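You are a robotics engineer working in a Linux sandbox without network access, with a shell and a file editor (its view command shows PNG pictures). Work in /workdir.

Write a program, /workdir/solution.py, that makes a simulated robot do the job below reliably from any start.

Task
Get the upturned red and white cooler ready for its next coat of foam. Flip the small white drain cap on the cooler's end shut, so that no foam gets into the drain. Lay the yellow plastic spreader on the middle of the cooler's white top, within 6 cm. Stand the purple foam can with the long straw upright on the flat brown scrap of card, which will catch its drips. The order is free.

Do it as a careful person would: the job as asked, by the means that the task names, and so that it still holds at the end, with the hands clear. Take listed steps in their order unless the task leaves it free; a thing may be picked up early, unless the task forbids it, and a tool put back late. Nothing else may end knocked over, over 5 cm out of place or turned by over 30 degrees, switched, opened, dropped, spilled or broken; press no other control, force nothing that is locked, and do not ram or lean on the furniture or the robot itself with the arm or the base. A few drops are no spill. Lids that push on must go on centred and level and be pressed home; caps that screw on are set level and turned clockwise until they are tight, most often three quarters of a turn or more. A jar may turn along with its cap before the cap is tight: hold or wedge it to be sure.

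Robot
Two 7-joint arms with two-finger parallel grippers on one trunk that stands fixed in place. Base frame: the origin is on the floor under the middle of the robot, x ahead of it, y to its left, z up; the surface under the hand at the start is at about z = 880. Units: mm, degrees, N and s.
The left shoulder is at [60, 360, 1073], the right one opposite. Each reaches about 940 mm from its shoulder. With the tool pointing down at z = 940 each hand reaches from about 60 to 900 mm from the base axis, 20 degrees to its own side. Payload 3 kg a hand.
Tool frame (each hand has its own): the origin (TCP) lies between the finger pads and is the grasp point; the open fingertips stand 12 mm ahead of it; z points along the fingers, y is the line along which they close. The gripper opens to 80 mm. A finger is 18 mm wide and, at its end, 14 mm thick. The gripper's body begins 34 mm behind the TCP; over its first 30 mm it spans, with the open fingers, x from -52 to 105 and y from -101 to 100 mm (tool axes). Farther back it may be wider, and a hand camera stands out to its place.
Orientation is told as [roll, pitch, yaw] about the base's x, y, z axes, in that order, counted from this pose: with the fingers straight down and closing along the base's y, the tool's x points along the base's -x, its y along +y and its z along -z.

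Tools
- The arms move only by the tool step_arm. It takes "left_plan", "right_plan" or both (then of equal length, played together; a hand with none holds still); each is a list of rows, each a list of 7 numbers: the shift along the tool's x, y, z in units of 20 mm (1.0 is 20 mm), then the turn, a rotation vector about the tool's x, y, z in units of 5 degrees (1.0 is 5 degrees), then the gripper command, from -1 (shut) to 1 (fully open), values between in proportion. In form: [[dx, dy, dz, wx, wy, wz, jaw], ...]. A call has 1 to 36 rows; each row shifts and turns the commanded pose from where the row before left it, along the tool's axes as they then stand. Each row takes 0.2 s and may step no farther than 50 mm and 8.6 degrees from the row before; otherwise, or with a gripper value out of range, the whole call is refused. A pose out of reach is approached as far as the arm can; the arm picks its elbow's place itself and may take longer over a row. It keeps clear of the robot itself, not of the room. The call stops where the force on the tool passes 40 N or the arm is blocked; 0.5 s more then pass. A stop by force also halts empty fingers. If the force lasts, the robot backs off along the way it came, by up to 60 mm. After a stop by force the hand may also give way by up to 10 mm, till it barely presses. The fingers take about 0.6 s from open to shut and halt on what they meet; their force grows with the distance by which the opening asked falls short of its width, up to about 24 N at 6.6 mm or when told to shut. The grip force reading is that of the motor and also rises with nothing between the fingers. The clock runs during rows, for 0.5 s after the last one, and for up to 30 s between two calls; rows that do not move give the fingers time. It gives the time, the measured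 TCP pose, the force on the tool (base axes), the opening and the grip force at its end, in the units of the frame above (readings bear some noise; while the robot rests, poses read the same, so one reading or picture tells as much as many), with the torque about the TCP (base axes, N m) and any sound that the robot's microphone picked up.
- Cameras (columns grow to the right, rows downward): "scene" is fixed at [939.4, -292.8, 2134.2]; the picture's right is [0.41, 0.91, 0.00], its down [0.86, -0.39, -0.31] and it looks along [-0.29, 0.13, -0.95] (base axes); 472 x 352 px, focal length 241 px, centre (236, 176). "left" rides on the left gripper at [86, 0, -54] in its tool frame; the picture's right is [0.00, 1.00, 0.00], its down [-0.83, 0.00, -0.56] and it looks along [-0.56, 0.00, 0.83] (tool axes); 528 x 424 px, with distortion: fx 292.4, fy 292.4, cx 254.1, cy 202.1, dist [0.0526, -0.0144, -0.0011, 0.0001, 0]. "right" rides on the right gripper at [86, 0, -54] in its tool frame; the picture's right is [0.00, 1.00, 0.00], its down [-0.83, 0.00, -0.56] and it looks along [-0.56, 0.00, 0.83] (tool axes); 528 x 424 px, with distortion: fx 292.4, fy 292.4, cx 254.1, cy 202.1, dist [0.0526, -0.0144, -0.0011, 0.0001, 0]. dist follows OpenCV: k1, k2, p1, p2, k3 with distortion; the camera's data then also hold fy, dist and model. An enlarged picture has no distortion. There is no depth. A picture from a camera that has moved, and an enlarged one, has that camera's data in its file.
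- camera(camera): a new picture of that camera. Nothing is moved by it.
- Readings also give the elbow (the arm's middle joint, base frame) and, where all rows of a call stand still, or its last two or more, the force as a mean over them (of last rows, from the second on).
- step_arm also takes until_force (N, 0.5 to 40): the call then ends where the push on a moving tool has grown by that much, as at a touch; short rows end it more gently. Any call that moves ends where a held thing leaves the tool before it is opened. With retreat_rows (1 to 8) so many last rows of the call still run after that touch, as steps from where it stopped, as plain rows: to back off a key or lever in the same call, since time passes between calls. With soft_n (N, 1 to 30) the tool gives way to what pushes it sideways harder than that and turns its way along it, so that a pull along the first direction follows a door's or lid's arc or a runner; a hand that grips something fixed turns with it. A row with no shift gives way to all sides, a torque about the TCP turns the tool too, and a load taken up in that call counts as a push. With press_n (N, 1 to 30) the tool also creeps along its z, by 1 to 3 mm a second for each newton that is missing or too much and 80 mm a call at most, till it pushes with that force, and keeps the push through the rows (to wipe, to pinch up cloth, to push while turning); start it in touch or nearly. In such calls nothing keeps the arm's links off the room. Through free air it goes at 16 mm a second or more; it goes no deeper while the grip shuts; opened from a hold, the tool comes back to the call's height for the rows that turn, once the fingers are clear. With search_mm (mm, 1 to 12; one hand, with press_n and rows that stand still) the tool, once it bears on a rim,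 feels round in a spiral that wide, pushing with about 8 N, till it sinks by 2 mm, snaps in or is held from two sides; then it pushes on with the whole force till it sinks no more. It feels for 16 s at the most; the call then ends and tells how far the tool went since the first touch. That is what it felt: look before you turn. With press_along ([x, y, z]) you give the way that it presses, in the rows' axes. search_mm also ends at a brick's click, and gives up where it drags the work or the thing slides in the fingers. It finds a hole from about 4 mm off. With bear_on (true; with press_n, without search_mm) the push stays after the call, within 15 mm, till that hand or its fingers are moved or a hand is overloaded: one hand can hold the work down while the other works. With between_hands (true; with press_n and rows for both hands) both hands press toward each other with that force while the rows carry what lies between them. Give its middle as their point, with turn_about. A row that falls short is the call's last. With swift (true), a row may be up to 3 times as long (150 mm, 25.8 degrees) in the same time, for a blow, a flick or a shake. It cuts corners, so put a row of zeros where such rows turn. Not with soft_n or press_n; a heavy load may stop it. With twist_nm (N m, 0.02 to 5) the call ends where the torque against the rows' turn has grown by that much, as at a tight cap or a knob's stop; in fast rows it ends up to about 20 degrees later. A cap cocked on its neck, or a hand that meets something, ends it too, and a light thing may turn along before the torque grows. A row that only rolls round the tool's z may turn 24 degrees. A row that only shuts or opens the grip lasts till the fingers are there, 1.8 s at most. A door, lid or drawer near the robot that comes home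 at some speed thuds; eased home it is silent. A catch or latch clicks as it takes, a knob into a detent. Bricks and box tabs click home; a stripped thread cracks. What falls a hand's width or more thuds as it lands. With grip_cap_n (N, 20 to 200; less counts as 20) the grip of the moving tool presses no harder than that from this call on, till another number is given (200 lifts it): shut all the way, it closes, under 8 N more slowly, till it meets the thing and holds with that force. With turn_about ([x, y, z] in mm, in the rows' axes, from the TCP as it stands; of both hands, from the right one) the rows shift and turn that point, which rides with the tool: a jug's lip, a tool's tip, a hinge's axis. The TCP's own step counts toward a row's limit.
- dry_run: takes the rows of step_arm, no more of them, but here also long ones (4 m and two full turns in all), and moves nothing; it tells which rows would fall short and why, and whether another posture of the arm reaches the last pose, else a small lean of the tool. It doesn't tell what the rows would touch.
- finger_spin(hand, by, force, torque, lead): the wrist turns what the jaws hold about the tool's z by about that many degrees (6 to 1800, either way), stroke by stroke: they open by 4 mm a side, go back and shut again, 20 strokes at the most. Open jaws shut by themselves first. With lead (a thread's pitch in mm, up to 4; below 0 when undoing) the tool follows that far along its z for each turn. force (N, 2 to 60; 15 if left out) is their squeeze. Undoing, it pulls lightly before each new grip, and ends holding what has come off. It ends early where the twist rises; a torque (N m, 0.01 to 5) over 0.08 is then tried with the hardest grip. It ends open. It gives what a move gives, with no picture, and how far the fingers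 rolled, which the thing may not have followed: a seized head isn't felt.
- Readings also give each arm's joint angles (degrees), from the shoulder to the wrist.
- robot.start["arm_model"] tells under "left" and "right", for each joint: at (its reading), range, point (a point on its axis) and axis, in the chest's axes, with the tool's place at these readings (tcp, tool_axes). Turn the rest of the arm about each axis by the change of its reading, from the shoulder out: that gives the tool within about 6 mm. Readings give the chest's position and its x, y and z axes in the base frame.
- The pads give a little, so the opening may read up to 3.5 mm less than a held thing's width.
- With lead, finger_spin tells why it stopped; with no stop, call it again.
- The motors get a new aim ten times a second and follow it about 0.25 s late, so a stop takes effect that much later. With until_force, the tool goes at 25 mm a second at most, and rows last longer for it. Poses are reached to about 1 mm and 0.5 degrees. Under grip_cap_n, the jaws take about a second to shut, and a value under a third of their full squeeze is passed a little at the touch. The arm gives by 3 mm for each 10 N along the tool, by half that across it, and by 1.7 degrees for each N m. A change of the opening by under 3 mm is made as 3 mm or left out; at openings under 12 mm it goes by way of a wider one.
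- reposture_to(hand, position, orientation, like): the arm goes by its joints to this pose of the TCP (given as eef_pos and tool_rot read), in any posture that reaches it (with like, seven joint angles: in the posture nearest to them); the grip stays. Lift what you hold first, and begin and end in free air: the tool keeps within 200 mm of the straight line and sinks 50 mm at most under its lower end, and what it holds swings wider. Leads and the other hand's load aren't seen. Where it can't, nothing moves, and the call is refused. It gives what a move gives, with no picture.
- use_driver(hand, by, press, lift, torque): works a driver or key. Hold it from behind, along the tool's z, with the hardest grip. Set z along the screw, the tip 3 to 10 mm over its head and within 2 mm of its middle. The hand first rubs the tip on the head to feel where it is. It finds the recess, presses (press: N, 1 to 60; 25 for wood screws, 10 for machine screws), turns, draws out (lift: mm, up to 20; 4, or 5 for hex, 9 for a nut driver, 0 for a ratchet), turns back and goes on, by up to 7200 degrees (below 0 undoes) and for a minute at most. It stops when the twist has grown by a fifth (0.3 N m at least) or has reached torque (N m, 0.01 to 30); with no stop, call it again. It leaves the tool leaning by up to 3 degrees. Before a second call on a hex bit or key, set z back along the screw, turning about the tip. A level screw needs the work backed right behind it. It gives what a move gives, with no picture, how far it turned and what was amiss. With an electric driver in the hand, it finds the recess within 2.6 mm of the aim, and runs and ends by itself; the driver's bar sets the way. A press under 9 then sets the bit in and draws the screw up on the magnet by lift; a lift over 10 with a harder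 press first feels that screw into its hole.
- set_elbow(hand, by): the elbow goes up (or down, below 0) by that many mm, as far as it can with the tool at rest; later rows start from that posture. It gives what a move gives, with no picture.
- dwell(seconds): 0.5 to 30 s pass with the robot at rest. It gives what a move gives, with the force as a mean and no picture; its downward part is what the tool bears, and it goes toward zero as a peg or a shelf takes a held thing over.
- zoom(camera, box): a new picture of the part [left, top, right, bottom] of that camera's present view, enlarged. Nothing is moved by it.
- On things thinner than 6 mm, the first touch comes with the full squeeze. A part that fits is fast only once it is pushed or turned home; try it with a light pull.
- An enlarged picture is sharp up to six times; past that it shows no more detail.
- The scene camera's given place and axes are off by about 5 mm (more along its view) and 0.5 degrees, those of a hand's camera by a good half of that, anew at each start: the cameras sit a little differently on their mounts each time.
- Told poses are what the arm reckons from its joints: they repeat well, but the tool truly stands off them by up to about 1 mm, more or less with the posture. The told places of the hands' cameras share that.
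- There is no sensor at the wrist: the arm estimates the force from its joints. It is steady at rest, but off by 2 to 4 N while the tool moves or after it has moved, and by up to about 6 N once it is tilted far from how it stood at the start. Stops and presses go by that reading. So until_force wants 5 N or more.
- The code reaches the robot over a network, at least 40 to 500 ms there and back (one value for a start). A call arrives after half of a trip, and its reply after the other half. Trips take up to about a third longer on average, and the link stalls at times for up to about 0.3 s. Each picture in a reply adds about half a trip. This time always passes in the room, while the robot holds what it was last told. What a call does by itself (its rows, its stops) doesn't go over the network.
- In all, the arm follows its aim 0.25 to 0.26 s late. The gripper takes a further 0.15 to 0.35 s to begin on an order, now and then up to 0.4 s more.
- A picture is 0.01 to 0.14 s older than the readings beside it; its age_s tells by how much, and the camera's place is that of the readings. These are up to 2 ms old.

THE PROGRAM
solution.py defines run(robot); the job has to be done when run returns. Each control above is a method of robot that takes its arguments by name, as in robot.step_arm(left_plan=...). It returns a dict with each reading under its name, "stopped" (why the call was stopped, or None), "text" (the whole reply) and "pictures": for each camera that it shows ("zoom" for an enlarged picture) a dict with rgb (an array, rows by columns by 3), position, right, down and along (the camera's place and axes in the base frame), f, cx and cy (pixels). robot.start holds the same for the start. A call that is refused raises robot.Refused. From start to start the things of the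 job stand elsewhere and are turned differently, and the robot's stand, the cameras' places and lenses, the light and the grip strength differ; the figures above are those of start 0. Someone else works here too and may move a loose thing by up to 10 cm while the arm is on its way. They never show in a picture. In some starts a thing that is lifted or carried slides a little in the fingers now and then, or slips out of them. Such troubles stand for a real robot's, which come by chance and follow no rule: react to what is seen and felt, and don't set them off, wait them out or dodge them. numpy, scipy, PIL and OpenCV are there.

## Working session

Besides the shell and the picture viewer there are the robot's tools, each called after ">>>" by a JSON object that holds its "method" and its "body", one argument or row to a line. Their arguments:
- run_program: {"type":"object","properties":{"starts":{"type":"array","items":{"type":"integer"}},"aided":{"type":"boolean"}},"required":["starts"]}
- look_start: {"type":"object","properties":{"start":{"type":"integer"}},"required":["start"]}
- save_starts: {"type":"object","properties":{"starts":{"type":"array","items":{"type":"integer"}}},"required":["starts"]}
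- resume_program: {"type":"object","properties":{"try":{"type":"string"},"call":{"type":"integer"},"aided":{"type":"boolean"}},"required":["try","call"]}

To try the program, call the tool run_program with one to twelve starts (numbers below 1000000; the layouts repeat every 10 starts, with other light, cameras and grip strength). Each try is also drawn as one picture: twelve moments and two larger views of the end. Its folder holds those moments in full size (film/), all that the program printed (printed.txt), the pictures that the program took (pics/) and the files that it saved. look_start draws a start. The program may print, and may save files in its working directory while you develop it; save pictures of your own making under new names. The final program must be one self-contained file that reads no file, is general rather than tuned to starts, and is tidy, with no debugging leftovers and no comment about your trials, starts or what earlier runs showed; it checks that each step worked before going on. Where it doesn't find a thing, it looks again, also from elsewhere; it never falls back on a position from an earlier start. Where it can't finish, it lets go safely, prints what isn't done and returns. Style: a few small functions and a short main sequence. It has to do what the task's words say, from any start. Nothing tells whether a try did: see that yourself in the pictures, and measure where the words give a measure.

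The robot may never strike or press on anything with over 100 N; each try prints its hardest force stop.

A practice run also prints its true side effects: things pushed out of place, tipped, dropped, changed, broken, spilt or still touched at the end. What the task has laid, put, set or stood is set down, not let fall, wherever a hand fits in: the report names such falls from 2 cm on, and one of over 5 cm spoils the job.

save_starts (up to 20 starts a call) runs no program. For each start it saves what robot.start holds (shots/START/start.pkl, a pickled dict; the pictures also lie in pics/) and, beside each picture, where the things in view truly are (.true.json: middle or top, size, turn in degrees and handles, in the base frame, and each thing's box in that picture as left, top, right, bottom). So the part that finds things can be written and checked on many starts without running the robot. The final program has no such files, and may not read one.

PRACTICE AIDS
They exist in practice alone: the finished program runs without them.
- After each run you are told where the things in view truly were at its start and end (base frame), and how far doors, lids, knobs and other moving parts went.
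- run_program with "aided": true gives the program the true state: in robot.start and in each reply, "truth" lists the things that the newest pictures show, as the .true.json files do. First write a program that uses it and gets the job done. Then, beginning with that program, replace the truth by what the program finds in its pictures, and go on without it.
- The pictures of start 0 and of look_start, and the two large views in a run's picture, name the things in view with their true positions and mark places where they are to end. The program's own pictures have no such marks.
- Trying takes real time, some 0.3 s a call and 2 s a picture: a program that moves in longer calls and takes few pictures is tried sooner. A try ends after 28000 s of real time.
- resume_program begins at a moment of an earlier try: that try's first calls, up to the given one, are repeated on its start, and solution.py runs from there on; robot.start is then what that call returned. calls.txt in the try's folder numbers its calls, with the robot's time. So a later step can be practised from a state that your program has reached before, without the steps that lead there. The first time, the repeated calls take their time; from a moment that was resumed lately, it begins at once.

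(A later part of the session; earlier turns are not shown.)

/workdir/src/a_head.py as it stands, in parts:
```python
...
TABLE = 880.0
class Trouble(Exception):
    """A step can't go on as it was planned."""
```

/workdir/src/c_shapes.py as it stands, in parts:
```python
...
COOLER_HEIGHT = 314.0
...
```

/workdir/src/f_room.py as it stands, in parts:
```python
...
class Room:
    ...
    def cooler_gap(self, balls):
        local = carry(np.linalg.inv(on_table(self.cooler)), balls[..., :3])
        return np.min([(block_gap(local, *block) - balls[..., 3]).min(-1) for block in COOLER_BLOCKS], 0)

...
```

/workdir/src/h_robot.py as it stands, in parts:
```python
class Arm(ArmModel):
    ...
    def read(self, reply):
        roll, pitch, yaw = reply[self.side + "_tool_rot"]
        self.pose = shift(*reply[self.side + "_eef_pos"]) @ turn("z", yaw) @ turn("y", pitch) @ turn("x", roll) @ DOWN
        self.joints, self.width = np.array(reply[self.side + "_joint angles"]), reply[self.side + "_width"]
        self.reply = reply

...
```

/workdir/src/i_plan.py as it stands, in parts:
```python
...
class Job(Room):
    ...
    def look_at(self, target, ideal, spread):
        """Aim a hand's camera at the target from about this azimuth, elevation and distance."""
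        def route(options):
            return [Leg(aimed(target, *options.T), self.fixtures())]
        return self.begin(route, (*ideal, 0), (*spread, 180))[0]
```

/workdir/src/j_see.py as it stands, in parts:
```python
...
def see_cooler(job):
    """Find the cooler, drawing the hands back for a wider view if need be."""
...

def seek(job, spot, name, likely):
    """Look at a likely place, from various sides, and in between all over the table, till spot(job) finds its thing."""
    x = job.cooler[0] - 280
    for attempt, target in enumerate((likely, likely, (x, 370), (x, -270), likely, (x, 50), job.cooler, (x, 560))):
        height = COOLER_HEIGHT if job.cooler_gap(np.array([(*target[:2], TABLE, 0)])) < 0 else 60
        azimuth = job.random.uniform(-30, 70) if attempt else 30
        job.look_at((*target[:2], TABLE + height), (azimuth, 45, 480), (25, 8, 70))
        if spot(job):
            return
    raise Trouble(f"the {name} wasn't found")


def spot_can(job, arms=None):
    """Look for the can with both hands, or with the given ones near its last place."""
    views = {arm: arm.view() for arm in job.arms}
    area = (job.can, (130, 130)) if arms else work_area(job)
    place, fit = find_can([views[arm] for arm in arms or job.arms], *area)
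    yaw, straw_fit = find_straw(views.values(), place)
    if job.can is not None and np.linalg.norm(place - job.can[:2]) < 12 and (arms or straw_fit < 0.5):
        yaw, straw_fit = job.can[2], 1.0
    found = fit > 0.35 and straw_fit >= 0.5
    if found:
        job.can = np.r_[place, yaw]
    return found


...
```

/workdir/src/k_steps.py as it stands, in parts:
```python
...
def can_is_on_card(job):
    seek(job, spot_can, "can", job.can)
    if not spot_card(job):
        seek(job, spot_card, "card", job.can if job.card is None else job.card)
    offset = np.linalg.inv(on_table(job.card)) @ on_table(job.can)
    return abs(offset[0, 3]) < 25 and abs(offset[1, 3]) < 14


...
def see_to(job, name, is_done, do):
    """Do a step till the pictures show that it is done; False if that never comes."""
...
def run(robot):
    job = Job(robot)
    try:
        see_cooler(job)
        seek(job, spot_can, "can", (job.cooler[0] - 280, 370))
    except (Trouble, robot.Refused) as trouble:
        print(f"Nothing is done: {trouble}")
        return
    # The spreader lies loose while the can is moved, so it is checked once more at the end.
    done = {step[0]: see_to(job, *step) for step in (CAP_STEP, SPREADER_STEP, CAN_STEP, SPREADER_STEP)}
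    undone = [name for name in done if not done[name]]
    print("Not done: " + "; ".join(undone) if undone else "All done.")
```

```bash
cd /workdir; cat src/f_room.py src/g_arm.py src/h_robot.py src/i_plan.py
```

```text
# ---------------------------------------------------------------- room to move

def block_gap(points, half_x, half_y, height, radius):
    """Distance from points to an upright block with rounded corners that stands on the origin."""
    x, y = np.abs(points[..., 0]) - half_x + radius, np.abs(points[..., 1]) - half_y + radius
    side = np.hypot(np.maximum(x, 0), np.maximum(y, 0)) + np.minimum(np.maximum(x, y), 0) - radius
    over = points[..., 2] - height
    return np.hypot(np.maximum(side, 0), np.maximum(over, 0)) + np.minimum(np.maximum(side, over), 0)


def ball_gap(balls, others):
    """Least distance between two sets of balls (x, y, z, radius), for each row of the first."""
    a, b = balls[..., :3], others[..., :3]
    square = (a * a).sum(-1)[..., None] + (b * b).sum(-1)[..., None, :] - 2 * a @ np.swapaxes(b, -1, -2)
    return (np.sqrt(np.maximum(square, 0)) - balls[..., 3:] - others[..., None, :, 3]).min((-1, -2))


def placed(pose, balls):
    """Balls given in a pose's frame, in the frame that the pose is given in."""
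    centres = carry(pose, balls[..., :3])
    return np.concatenate([centres, np.broadcast_to(balls[..., 3:], centres.shape[:-1] + (1,))], -1)


CAN_BODY = np.array([(0, 0, z, CAN_RADIUS) for z in np.linspace(33, 185, 7)])
CAN_HEAD = np.r_[[(-28, 0, 225, 11), (0, 0, 230, 16), (18, 0, 235, 11)], np.c_[STRAW, np.full(9, 9)]]
CAN = np.r_[CAN_BODY, CAN_HEAD]
SPOUT_BALLS = np.array([(8, -14, 0, 14)], float)
CAP_BALLS = np.array([(-3, -14, 0, 12), (-3, -28, 0, 7)], float)
MAST = np.array([(-167, 0, z, 70) for z in range(800, 1900, 70)], float)


class Room:
    """What is known of the things' places, as (x, y, yaw); None for what hasn't been found."""

    def __init__(self):
        self.cooler = self.drain = self.spreader = self.can = self.card = None
        self.cap_angle, self.spreader_height = 132.0, 0.0

    def cooler_gap(self, balls):
        local = carry(np.linalg.inv(on_table(self.cooler)), balls[..., :3])
        return np.min([(block_gap(local, *block) - balls[..., 3]).min(-1) for block in COOLER_BLOCKS], 0)

    def clutter_gap(self, balls):
        """Room to the parts of the table where tall things may stand: all of it till the can is found."""
        x, y, z, radius = np.moveaxis(balls, -1, 0)
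        gap = np.maximum(self.cooler[0] - 400 - x, z - TABLE - 340)
        if self.can is not None:
            right, left = self.cooler[1] - 420, max(self.can[1], self.cooler[1] + 400) + 300
            gap = np.maximum(gap, np.minimum(y - right, left - y))
        return (gap - radius).min(-1)

    def fixtures(self, drain=True, can=CAN):
        """Balls round the mast, the drain and the given parts of the can."""
        balls = [MAST]
        if drain:
            balls += [placed(self.drain, SPOUT_BALLS), placed(self.drain @ turn("z", -self.cap_angle), CAP_BALLS)]
        if self.can is not None:
            balls.append(placed(on_table(self.can), can))
        return np.concatenate(balls)


# ---------------------------------------------------------------- the arms

DOWN = turn("y", 180)                                  # the tool pointing down, camera toward the robot
CAMERA = shift(86, 0, -54) @ turn("y", -34.3)          # a hand's camera in the tool frame; it looks along z
HAND = np.array([(0, y, z, 20) for y in range(-81, 82, 27) for z in (-56, -82)]
                + [(x, y, z, 8) for x in (-12, 12) for y in (-93, 93) for z in (-44, -95)]
                + [(-34, 0, -52, 18), (-34, 0, -70, 18), (-46, 0, -40, 6), (88, 0, -58, 22), (55, 0, -80, 18),
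                   (0, 70, -122, 28), (0, 0, -135, 48), (0, 0, -190, 50), (0, 0, -245, 54)], float)


def finger_balls(width):
    return np.array([(0, side * (width / 2 + y), z, r) for side in (-1, 1)
                     for y, z, r in ((7, 3, 9), (10, -12, 11), (15, -28, 12))])


def between(start, goal, step, degrees):
    """Poses along the straight ways from start to goal, the last being the goal."""
    spin, way = twist(start, goal), goal[..., :3, 3] - start[..., :3, 3]
    count = np.maximum(np.linalg.norm(way, axis=-1) / step, np.degrees(np.linalg.norm(spin, axis=-1)) / degrees)
    count = max(1, int(np.ceil(np.max(count))))
    for part in np.arange(1, count + 1) / count:
        pose = start.copy()
        pose[..., :3, :3] = Rotation.from_rotvec(spin * part).as_matrix() @ start[..., :3, :3]
        pose[..., :3, 3] += way * part
        yield pose


class ArmModel:
    """Kinematics of one arm, for many rows of joint angles at once."""

    def __init__(self, start, side):
        model, chest = start["arm_model"][side], np.eye(4)
        chest[:3, :3], chest[:3, 3] = np.transpose(start["chest axes"]), start["chest position"]
        self.at, (self.low, self.high) = np.array(model["at"]), np.transpose(model["range"])
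        self.points, self.axes = carry(chest, model["point"]), np.array(model["axis"]) @ chest[:3, :3].T
        self.axes /= np.linalg.norm(self.axes, axis=1, keepdims=True)
        self.tool = chest @ shift(*model["tcp"])
        self.tool[:3, :3] = chest[:3, :3] @ Rotation.from_matrix(np.transpose(model["tool_axes"])).as_matrix()
        self.shoulder = self.points[0]
        self.column = np.array([(*self.shoulder - (0, 0, z), 90) for z in (0, 100, 200, 300)])

    def frames(self, joints):
        """The tool's pose, and a point and the axis of each joint."""
        pose, points, axes = shift(np.zeros(len(joints))), [], []
        for point, axis, angle in zip(self.points, self.axes, np.radians(joints - self.at).T):
            points.append(pose[:, :3, :3] @ point + pose[:, :3, 3])
            axes.append(pose[:, :3, :3] @ axis)
            cross, angle = np.cross(np.eye(3), axis), angle[:, None, None]
            spin = np.eye(3) + np.sin(angle) * cross + (1 - np.cos(angle)) * cross @ cross
            pose[:, :3, :3] = pose[:, :3, :3] @ spin
            pose[:, :3, 3] = points[-1] - pose[:, :3, :3] @ point
        return pose @ self.tool, np.stack(points, 1), np.stack(axes, 1)

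    def solve(self, goal, joints, rounds):
        """Joint angles that reach the goals with the least motion, and by how many mm they miss."""
        for _ in range(rounds):
            tool, points, axes = self.frames(joints)
            error = np.c_[(goal[:, :3, 3] - tool[:, :3, 3]) / 300, twist(tool, goal)]
            size = np.linalg.norm(error, axis=1, keepdims=True)
            effect = np.concatenate([np.cross(axes, tool[:, None, :3, 3] - points) / 300, axes], 2)
            pull = np.linalg.solve(np.swapaxes(effect, 1, 2) @ effect + 1e-3 * np.eye(6),
                                   (error / np.maximum(1, 2 * size))[..., None])
            joints = np.clip(joints + np.degrees(effect @ pull)[..., 0], self.low, self.high)
        return joints, 300 * size[:, 0]

    def slack(self, joints):
        """Degrees left to the nearest joint limit or to the stretched arm."""
        return np.minimum(np.minimum(joints - self.low, self.high - joints).min(1), joints[:, 3] - 33)

    def balls(self, joints, width):
        """Balls round the upper arm (4), the forearm (8), the hand, and last the fingers (6)."""
        tool, points, axes = self.frames(joints)
        shoulder, elbow, wrist = points[:, 1], points[:, 3], points[:, 4]
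        back, bulge = axes[:, 4] * np.sign(self.axes[4] @ (self.points[3] - self.points[4])), -axes[:, 5]
        links = [(shoulder + 60 * axes[:, 1], 70), (shoulder - 60 * axes[:, 1], 70),
                 (0.6 * shoulder + 0.4 * points[:, 2], 65), (0.25 * shoulder + 0.75 * points[:, 2], 65),
                 (elbow + 60 * axes[:, 3], 62), (elbow - 60 * axes[:, 3], 62), (wrist + 320 * back, 62),
                 (wrist + 230 * back, 60), (wrist + 150 * back + 75 * bulge, 40),
                 (wrist + 75 * back + 85 * bulge, 42), (wrist + 75 * bulge, 56), (wrist, 56)]
        links = np.stack([np.c_[centre, np.full(len(centre), radius)] for centre, radius in links], 1)
        return np.concatenate([links, placed(tool, np.r_[HAND, finger_balls(width)])], 1)


class Arm(ArmModel):
    """One arm of the robot: its readings, its moves and its camera."""

    def __init__(self, robot, side):
        super().__init__(robot.start, side)
        self.robot, self.side, self.jaw, self.parked = robot, side, 1.0, False
        self.read(robot.start)
        self.mount = find_mount_error(View(robot.start["pictures"][side]), self.pose)

    def read(self, reply):
        roll, pitch, yaw = reply[self.side + "_tool_rot"]
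        self.pose = shift(*reply[self.side + "_eef_pos"]) @ turn("z", yaw) @ turn("y", pitch) @ turn("x", roll) @ DOWN
        self.joints, self.width = np.array(reply[self.side + "_joint angles"]), reply[self.side + "_width"]
        self.reply = reply

    def view(self, picture=None):
        """The camera's present view, with the fingers ruled out."""
        if picture is None:
            picture = self.robot.camera(camera=self.side)["pictures"][self.side]
        view = View(picture, self.pose[:3, :3] @ self.mount)
        for side in (-1, 1):
            for inner, outer, tip in ((-4, 20, 14), (5, 32, -3)):
                across = side * (self.width / 2 + np.array((inner, outer)))
                view.hide(carry(self.pose, combos((-12, 12), across, (-34, tip))))
        return view

    def send(self, rows, **options):
        rows = np.c_[rows, np.full(len(rows), self.jaw)]
        self.read(self.robot.step_arm(**{self.side + "_plan": rows.tolist()}, **options))

    def grip(self, opening):
        self.jaw = opening / 40 - 1
        self.send(np.zeros((4, 6)))

    def move(self, *goals, step=35, **options):
        """Go straight from goal to goal; only a touch that until_force asks for may end that early."""
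        poses = [self.pose]
        for goal in goals:
            poses += between(poses[-1], goal, step, max(1, step / 5))
        steps = np.linalg.inv(poses[:-1]) @ poses[1:]
        rows = np.c_[steps[:, :3, 3] / 20, np.degrees(twist(np.eye(4), steps)) / 5]
        for first in range(0, len(rows), 36):
            self.send(rows[first:first + 36], **options)
            stopped, aim = self.reply["stopped"], poses[min(first + 36, len(rows))]
            if stopped and "until_force" in options and "left the tool" not in stopped:
                return
            if stopped or np.linalg.norm((aim - self.pose)[:3, 3]) > 12:
                raise Trouble(f"the {self.side} arm didn't get there ({stopped or 'out of reach'})")

    def travel(self, joints):
        """Go to these joint angles along the straight way in joint space."""
        self.parked = False
        count = int(np.abs(joints - self.joints).max() // 50) + 1
        for via in np.linspace(self.joints, joints, count + 1)[1:]:
            pose = self.frames(via[None])[0][0]
            angles = Rotation.from_matrix((pose @ DOWN)[:3, :3]).as_euler("xyz", degrees=True)
            self.read(self.robot.reposture_to(hand=self.side, position=pose[:3, 3].tolist(),
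                                              orientation=angles.tolist(), like=via.tolist()))
            if self.reply["stopped"]:
                raise Trouble(f"the {self.side} arm was stopped")


# ---------------------------------------------------------------- choosing moves

# A straight piece of a route: the hand's poses at its end (one for each choice of the route's options),
# the balls to keep clear of, the fingers' opening, balls round what they hold (tool frame),
# and whether the fingers are meant to come down on a top.
Leg = namedtuple("Leg", "poses avoid width load lands", defaults=(80, None, False))


def aimed(target, azimuth, elevation, distance, roll=0.0):
    """Hand poses whose camera looks at the target along an azimuth, down at an elevation."""
    return (shift(*target) @ turn("z", azimuth) @ turn("y", 90 + elevation) @ shift(z=-distance)
            @ turn("z", roll) @ np.linalg.inv(CAMERA))


class Job(Room):
    """The robot in the room: it chooses an arm and a posture for a route, and takes pictures."""

    def __init__(self, robot):
        super().__init__()
        self.robot, self.arms = robot, [Arm(robot, "right"), Arm(robot, "left")]
        self.random = np.random.default_rng(0)

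    def other(self, arm):
        return self.arms[arm is self.arms[0]]

    def spare(self, arm, joints, leg, rows):
        """The room that rows of joint angles leave to the things, to the robot itself and to its limits."""
        balls, other = arm.balls(joints, leg.width), self.other(arm)
        balls[:, -6:, 2] += 30 * leg.lands
        robot = np.r_[other.balls(other.joints[None], 80)[0], other.column]
        heights = balls[..., 2] - balls[..., 3] - TABLE
        gaps = [self.cooler_gap(balls) - 5, ball_gap(balls, leg.avoid) - 5, self.clutter_gap(balls[:, 4:]),
                heights[:, 4:12].min(1) - 65, heights[:, 12:].min(1) - 8, 2 * (arm.slack(joints) - 3),
                ball_gap(balls, robot) - 25, ball_gap(balls[:, 10:], arm.column) - 10,
                ball_gap(balls[:, 10:], balls[:, :3]) - 10]
        if leg.load is not None:
            load = placed(arm.frames(joints)[0], leg.load[rows])
            gaps += [self.cooler_gap(load), ball_gap(load, np.r_[leg.avoid, robot]), ball_gap(load, balls[:, :12])]
        return np.min(gaps, 0)

    def follow(self, arm, joints, legs, room, floor, stride):
        """The room at the tightest place along the legs from rows of joint angles on.

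        A row is given up once its room is down to the floor. No joint may move by over stride in a step.
        """
        joints, room, poses = joints.copy(), room.copy(), arm.frames(joints)[0]
        for leg in legs:
            rows = np.flatnonzero(room > floor)
            for pose in between(poses[rows], leg.poses[rows], 35, 10) if len(rows) else ():
                live = rows[room[rows] > floor]
                if len(live):
                    after, miss = arm.solve(pose[room[rows] > floor], joints[live], 3)
                    ease = np.minimum(40 - 10 * miss, 3 * (stride - np.abs(after - joints[live]).max(1)))
                    room[live] = np.min([room[live], self.spare(arm, after, leg, live), ease], 0)
                    joints[live] = after
            poses = leg.poses
        return room

    def rate(self, arm, legs, seeds, floor):
        """Joint angles for the first pose of each route, and the room on the way there and along it."""
        joints, miss = arm.solve(legs[0].poses, seeds, 20)
        ease = np.min([arm.slack(joints) - 12, 150 - joints[:, 3], 62 - np.abs(joints[:, 1])], 0)
        room = np.min([self.spare(arm, joints, legs[0], None) - 10, 3 * ease, 30 - 30 * (miss // 1)], 0)
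        room = self.follow(arm, joints, legs[1:], room, floor, 20)
        for part in np.arange(1, 12) / 12:
            live = np.flatnonzero(room > floor)
            if len(live):
                via = arm.joints + part * (joints[live] - arm.joints)
                room[live] = np.minimum(room[live], self.spare(arm, via, legs[0], live) + 5 - 80 * part * (1 - part))
        return joints, room

    def best(self, arm, route, ideal, spread, count):
        """The options within ideal +- spread and the first joint angles that give a route the most room."""
        ideal, spread = np.array(ideal, float), np.array(spread, float)
        offs = self.random.uniform(-1, 1, (count, len(ideal)))
        seeds = self.random.uniform(arm.low, arm.high, (count, 7)) * (0.5, 0.4, 0.5, 0.8, 0.7, 0.8, 0.7)
        seeds[::3] = arm.joints + self.random.normal(0, 15, seeds[::3].shape)
        for floor in (-40, -25, -10, 0):
            joints, room = self.rate(arm, route(ideal + spread * offs), seeds, floor)
            worth = room + 2 * np.minimum(room, 8) - 4 * (offs ** 2).sum(1) - 0.05 * np.abs(joints - arm.joints).max(1)
            order = np.argsort(-np.where(room > floor, worth, -np.inf))[:min(16, (room > floor).sum())]
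            if not len(order):
                return None
            plan, picks = (ideal + spread * offs[order[:1]], joints[order[0]]), np.resize(order, 160)
            jitter = self.random.normal(size=(160, 7 + len(ideal))) * (np.arange(160) >= len(order))[:, None]
            offs, seeds = np.clip(offs[picks] + 0.15 * jitter[:, 7:], -1, 1), joints[picks] + 10 * jitter[:, :7]
        return plan

    def check(self, arm, legs):
        if self.follow(arm, arm.joints[None], legs, np.ones(1), 0, 40)[0] <= 0:
            raise Trouble("the way isn't free")

    def enter(self, arm, route, ideal, spread, count):
        """Take the arm to the first pose of a route that it can follow; gives the options, or None."""
        plan = self.best(arm, route, ideal, spread, count)
        if plan is None:
            return None
        try:
            arm.travel(plan[1])
            self.check(arm, route(plan[0]))
        except (Trouble, self.robot.Refused):
            return None
        return plan[0]

    def park(self, arm):
        """Take an arm out to its own side, from where its camera watches the table."""
        side = np.sign(arm.shoulder[1])

        def route(options):
            return [Leg(aimed((self.cooler[0] - 280, 280 * side, TABLE + 80), *options.T), self.fixtures())]
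        for count in (300, 1000, 1000):
            if not arm.parked:
                arm.parked = self.enter(arm, route, (-65 * side, 42, 650, 0), (15, 6, 60, 60), count) is not None

    def begin(self, route, ideal, spread):
        """Take whichever arm can follow the route to its first pose, the other being out of the way."""
        for which, count in ((0, 500), (0, 1500), (1, 1000), (1, 2000), (0, 3000)):
            arm = self.arms[which]
            self.park(self.other(arm))
            options = self.enter(arm, route, ideal, spread, count)
            if options is not None:
                return arm, options
        raise Trouble("neither arm has room for it")

    def look_at(self, target, ideal, spread):
        """Aim a hand's camera at the target from about this azimuth, elevation and distance."""
        def route(options):
            return [Leg(aimed(target, *options.T), self.fixtures())]
        return self.begin(route, (*ideal, 0), (*spread, 180))[0]
```

```bash
cd /workdir; python3 - <<'E'
import re
p='src/j_see.py'
s=open(p).read()
old=s[s.index('def seek('):s.index('def spot_can(')]
new='''def seek(job, spot, name, likely, middle=60):
    """Look at a likely place from various sides, and in between all over the table, till spot(job) finds its thing.

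    The camera aims at the height of the thing's middle, so that all of a tall one is in the picture.
    """
    x = job.cooler[0] - 280
    for attempt, target in enumerate((likely, likely, (x, 370), (x, -270), likely, (x, 50), job.cooler, (x, 560))):
        height = COOLER_HEIGHT if job.cooler_gap(np.array([(*target[:2], TABLE, 0)])) < 0 else middle
        azimuth = job.random.uniform(-30, 70) if attempt else 30
        job.look_at((*target[:2], TABLE + height), (azimuth, 45, 480), (25, 8, 70))
        if spot(job):
            return
    raise Trouble(f"the {name} wasn't found")


def seek_can(job):
    beside_drain = job.cooler[0] - 280, 370
    seek(job, spot_can, "can", beside_drain if job.can is None else job.can, middle=170)


'''
s=s.replace(old,new)
open(p,'w').write(s)
p='src/k_steps.py'
s=open(p).read()
s=s.replace('''    seek(job, spot_can, "can", job.can)
''','''    seek_can(job)
''')
s=s.replace('''        see_cooler(job)
        seek(job, spot_can, "can", (job.cooler[0] - 280, 370))
    except (Trouble, robot.Refused) as trouble:
''','''        see_cooler(job)
        if not see_to(job, "find the can", lambda job: job.can is not None, seek_can):
            raise Trouble("the hands can't keep clear of a can that wasn't found")
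    except (Trouble, robot.Refused) as trouble:
''')
open(p,'w').write(s)
E
cat src/z_debug.py; cat build.sh; ls runs | tail -5; ls runs/017* | head -30
```

```text
# ================================================================ DEBUG
import pickle, time, traceback
np.set_printoptions(suppress=True, precision=1, linewidth=200)
OVERRIDE = set("@OVERRIDE@".split(","))
TRUTH, LOG, T0 = {}, [], time.time()
NOW = {"t": 0, "n": 0}
wrap = lambda a, m=360: (a + m / 2) % m - m / 2
OUT = __import__("sys").stdout if __import__("sys").argv[0].startswith(("fake", "t")) else open("log.txt", "w")
def say(*a): print(f"[{NOW['n']:3d} {NOW['t']:6.1f}]", *a, flush=True, file=OUT)
def note(reply):
    NOW["t"] = reply.get("t", NOW["t"])
    tr = reply.get("truth") or []
    for t in (tr if isinstance(tr, list) else tr["things"]):
        old = TRUTH.get(t["name"])
        if t["name"] in ("drain cap", "plastic spreader", "steel-belted cooler", "expanding foam can", "scrap card") and old and (np.abs(np.subtract(old["centre"], t["centre"])).max() > 1.5 or old.get("now") != t.get("now")):
            say("   TRUTH", t["name"], old["centre"], "->", t["centre"], t.get("yaw"), t.get("tilt"), t.get("now"))
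        TRUTH[t["name"]] = t
class Spy:
    def __init__(s, r): s.r, s.start, s.Refused = r, r.start, r.Refused; note(r.start)
    def __getattr__(s, name):
        def call(**kw):
            NOW["n"] += 1
            try: reply = getattr(s.r, name)(**kw)
            except s.Refused as e: say("REFUSED", name, str(e)[:200]); raise
            note(reply)
            if name in ("step_arm", "reposture_to"):
                h = kw.get("hand") or ("left" if "left_plan" in kw else "right")
                heard = [l for l in reply["text"].split("\n") if l.startswith("heard")]
                more = f"dq {np.abs(np.subtract(kw['like'], reply[h + '_joint angles'])).max():.0f}" if name == "reposture_to" else f"rows {len(kw[h + '_plan'])}"
                say(name[:4], h[0], reply[h + "_eef_pos"], "F", reply[h + "_ft_force"], "w", reply[h + "_width"], more, (reply["stopped"] or "")[:70], *heard)
            return reply
        return call
_vinit = View.__init__
def vinit(s, picture, mount_error=0.0):
    _vinit(s, picture, mount_error); s.raw = (dict(picture), mount_error)
View.__init__ = vinit
def pack(v):
    p = dict(v.raw[0]); p["rgb"] = cv2.imencode(".png", np.asarray(p["rgb"], np.uint8))[1]
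    return p, v.raw[1], cv2.imencode(".png", v.hidden)[1]
def wrapped(name, thing, conv):
    f = globals()[name]
    def g(views, *a):
        views = list(views); t0 = time.time(); out = f(views, *a); t = TRUTH.get(thing)
        LOG.append(dict(name=name, views=[pack(v) for v in views], args=a, out=out, truth=dict(TRUTH), n=NOW["n"]))
        want = conv(t, *a) if t else None
        if name == "find_drain":
            say(name, out[0][:3, 3], round(out[1], 1), f"fit {out[2]:.2f}", "err", want and ((np.linalg.inv(want[0]) @ out[0])[:3, 3], round(out[1] - want[1], 1)))
        else:
            err = None
            if want:
                err = np.atleast_1d(out[0] - want[0]).astype(float)
                if len(err) != 2: err[-1] = wrap(err[-1], 180 if name == "find_card" else 360)
            say(name, len(views), np.array(out[0]), f"fit {out[1]:.2f}", "err", err, f"{time.time() - t0:.1f}s")
        return want if want and name[5:] in OVERRIDE else out
    globals()[name] = g
wrapped("find_cooler", "steel-belted cooler", lambda t, *a: (np.r_[np.add(t["centre"][:2], (1, -4)), t["yaw"] - 90], 1.0))
wrapped("find_drain", "drain cap", lambda t, near: (shift(*(t["pivot"] - near[:3, 3])) @ near, t["now"], 1.0))
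wrapped("find_spreader", "plastic spreader", lambda t, c, s, h=0: (np.r_[t["centre"][:2], t["yaw"]], float(abs(t["centre"][2] - TABLE - h) < 30)))
wrapped("find_card", "scrap card", lambda t, *a: (np.r_[t["centre"][:2], t["yaw"]], 1.0))
wrapped("find_can", "expanding foam can", lambda t, *a: (np.array(t["centre"][:2]), 1.0))
wrapped("find_straw", "expanding foam can", lambda t, *a: (t["yaw"] + 180, 1.0))
_best = Job.best
def best(s, arm, route, ideal, spread, count):
    t0 = time.time(); r = _best(s, arm, route, ideal, spread, count)
    room = r and s.rate(arm, route(r[0]), r[1][None], -99)[1]
    say("plan", route.__qualname__.split(".<")[0], arm.side, *(r or ["NONE"]), "room", room, f"{time.time() - t0:.1f}s")
    return r
Job.best = best
if "halfway" in OVERRIDE:
    SPREADER_STEP = SPREADER_STEP[:2] + (lambda job: lay_spreader(job, halfway=not job.spreader_height),)
_run = run
_trouble = Trouble.__init__
def trouble(s, *a): say("TROUBLE", *a); _trouble(s, *a)
Trouble.__init__ = trouble
def run(robot):
    try: _run(Spy(robot))
    except Exception: traceback.print_exc(file=__import__("sys").stdout)
    finally:
        say("real", round(time.time() - T0))
        if LOG: pickle.dump(LOG, open("log.pkl", "wb"))
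#!/bin/bash
# build.sh            -> clean solution.py ; build.sh debug [overrides] -> with debug layer
cd /workdir; cat src/[a-y]_*.py > solution.py
if [ "$1" = debug ]; then sed "s/@OVERRIDE@/$2/" src/z_debug.py >> solution.py; fi
python -c "import ast;ast.parse(open('/workdir/solution.py').read())"; wc -l solution.py
017_start6428
017_start73013
017_start7754
017_start81539
017_start91865
runs/017_start12340:
calls.txt
film
film.png
pics
printed.txt
solution.py

runs/017_start2606:
calls.txt
film
film.png
pics
printed.txt
solution.py

runs/017_start3172:
calls.txt
film
film.png
pics
printed.txt
solution.py

runs/017_start350917:
calls.txt
film
film.png
pics
printed.txt
```

```bash
cd /workdir; cat runs/017_start6428/printed.txt | cut -c1-400; cut -c1-200 runs/017_start6428/calls.txt | sed -n 30,75p
```

```text
Trying to lay the spreader on the cooler: the right arm didn't get there (stopped in row 32 (right hand): the held thing left the tool; the commanded pose is now the measured one)
All done.
30 71.7 s reposture_to
31 71.9 s camera
32 72.3 s camera
33 73.1 s camera
34 73.5 s camera
35 81.1 s reposture_to
36 84.2 s step_arm
37 84.5 s camera
38 85.8 s step_arm
39 86.0 s camera
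40 88.2 s step_arm
41 88.4 s camera
42 91.8 s step_arm
43 94.5 s step_arm
44 97.8 s step_arm
45 101.3 s step_arm
46 108.7 s step_arm
47 110.8 s step_arm
48 112.7 s step_arm
49 112.9 s camera
50 113.3 s camera
51 117.1 s reposture_to
52 119.2 s reposture_to
53 121.2 s reposture_to
54 121.5 s camera
55 121.8 s camera
56 122.5 s camera
57 122.9 s camera
58 128.6 s reposture_to
59 130.4 s reposture_to
60 130.8 s camera
61 131.1 s camera
62 134.4 s step_arm
63 134.7 s camera
64 135.0 s camera
65 136.6 s step_arm
66 136.8 s camera
67 137.2 s camera
68 139.1 s step_arm
69 141.0 s step_arm
70 142.8 s step_arm
71 147.3 s step_arm
72 150.4 s step_arm
73 153.4 s step_arm
74 155.1 s step_arm
75 157.4 s step_arm
```

```bash
cd /workdir; ./build.sh debug ""
```

```text
1058 solution.py
```

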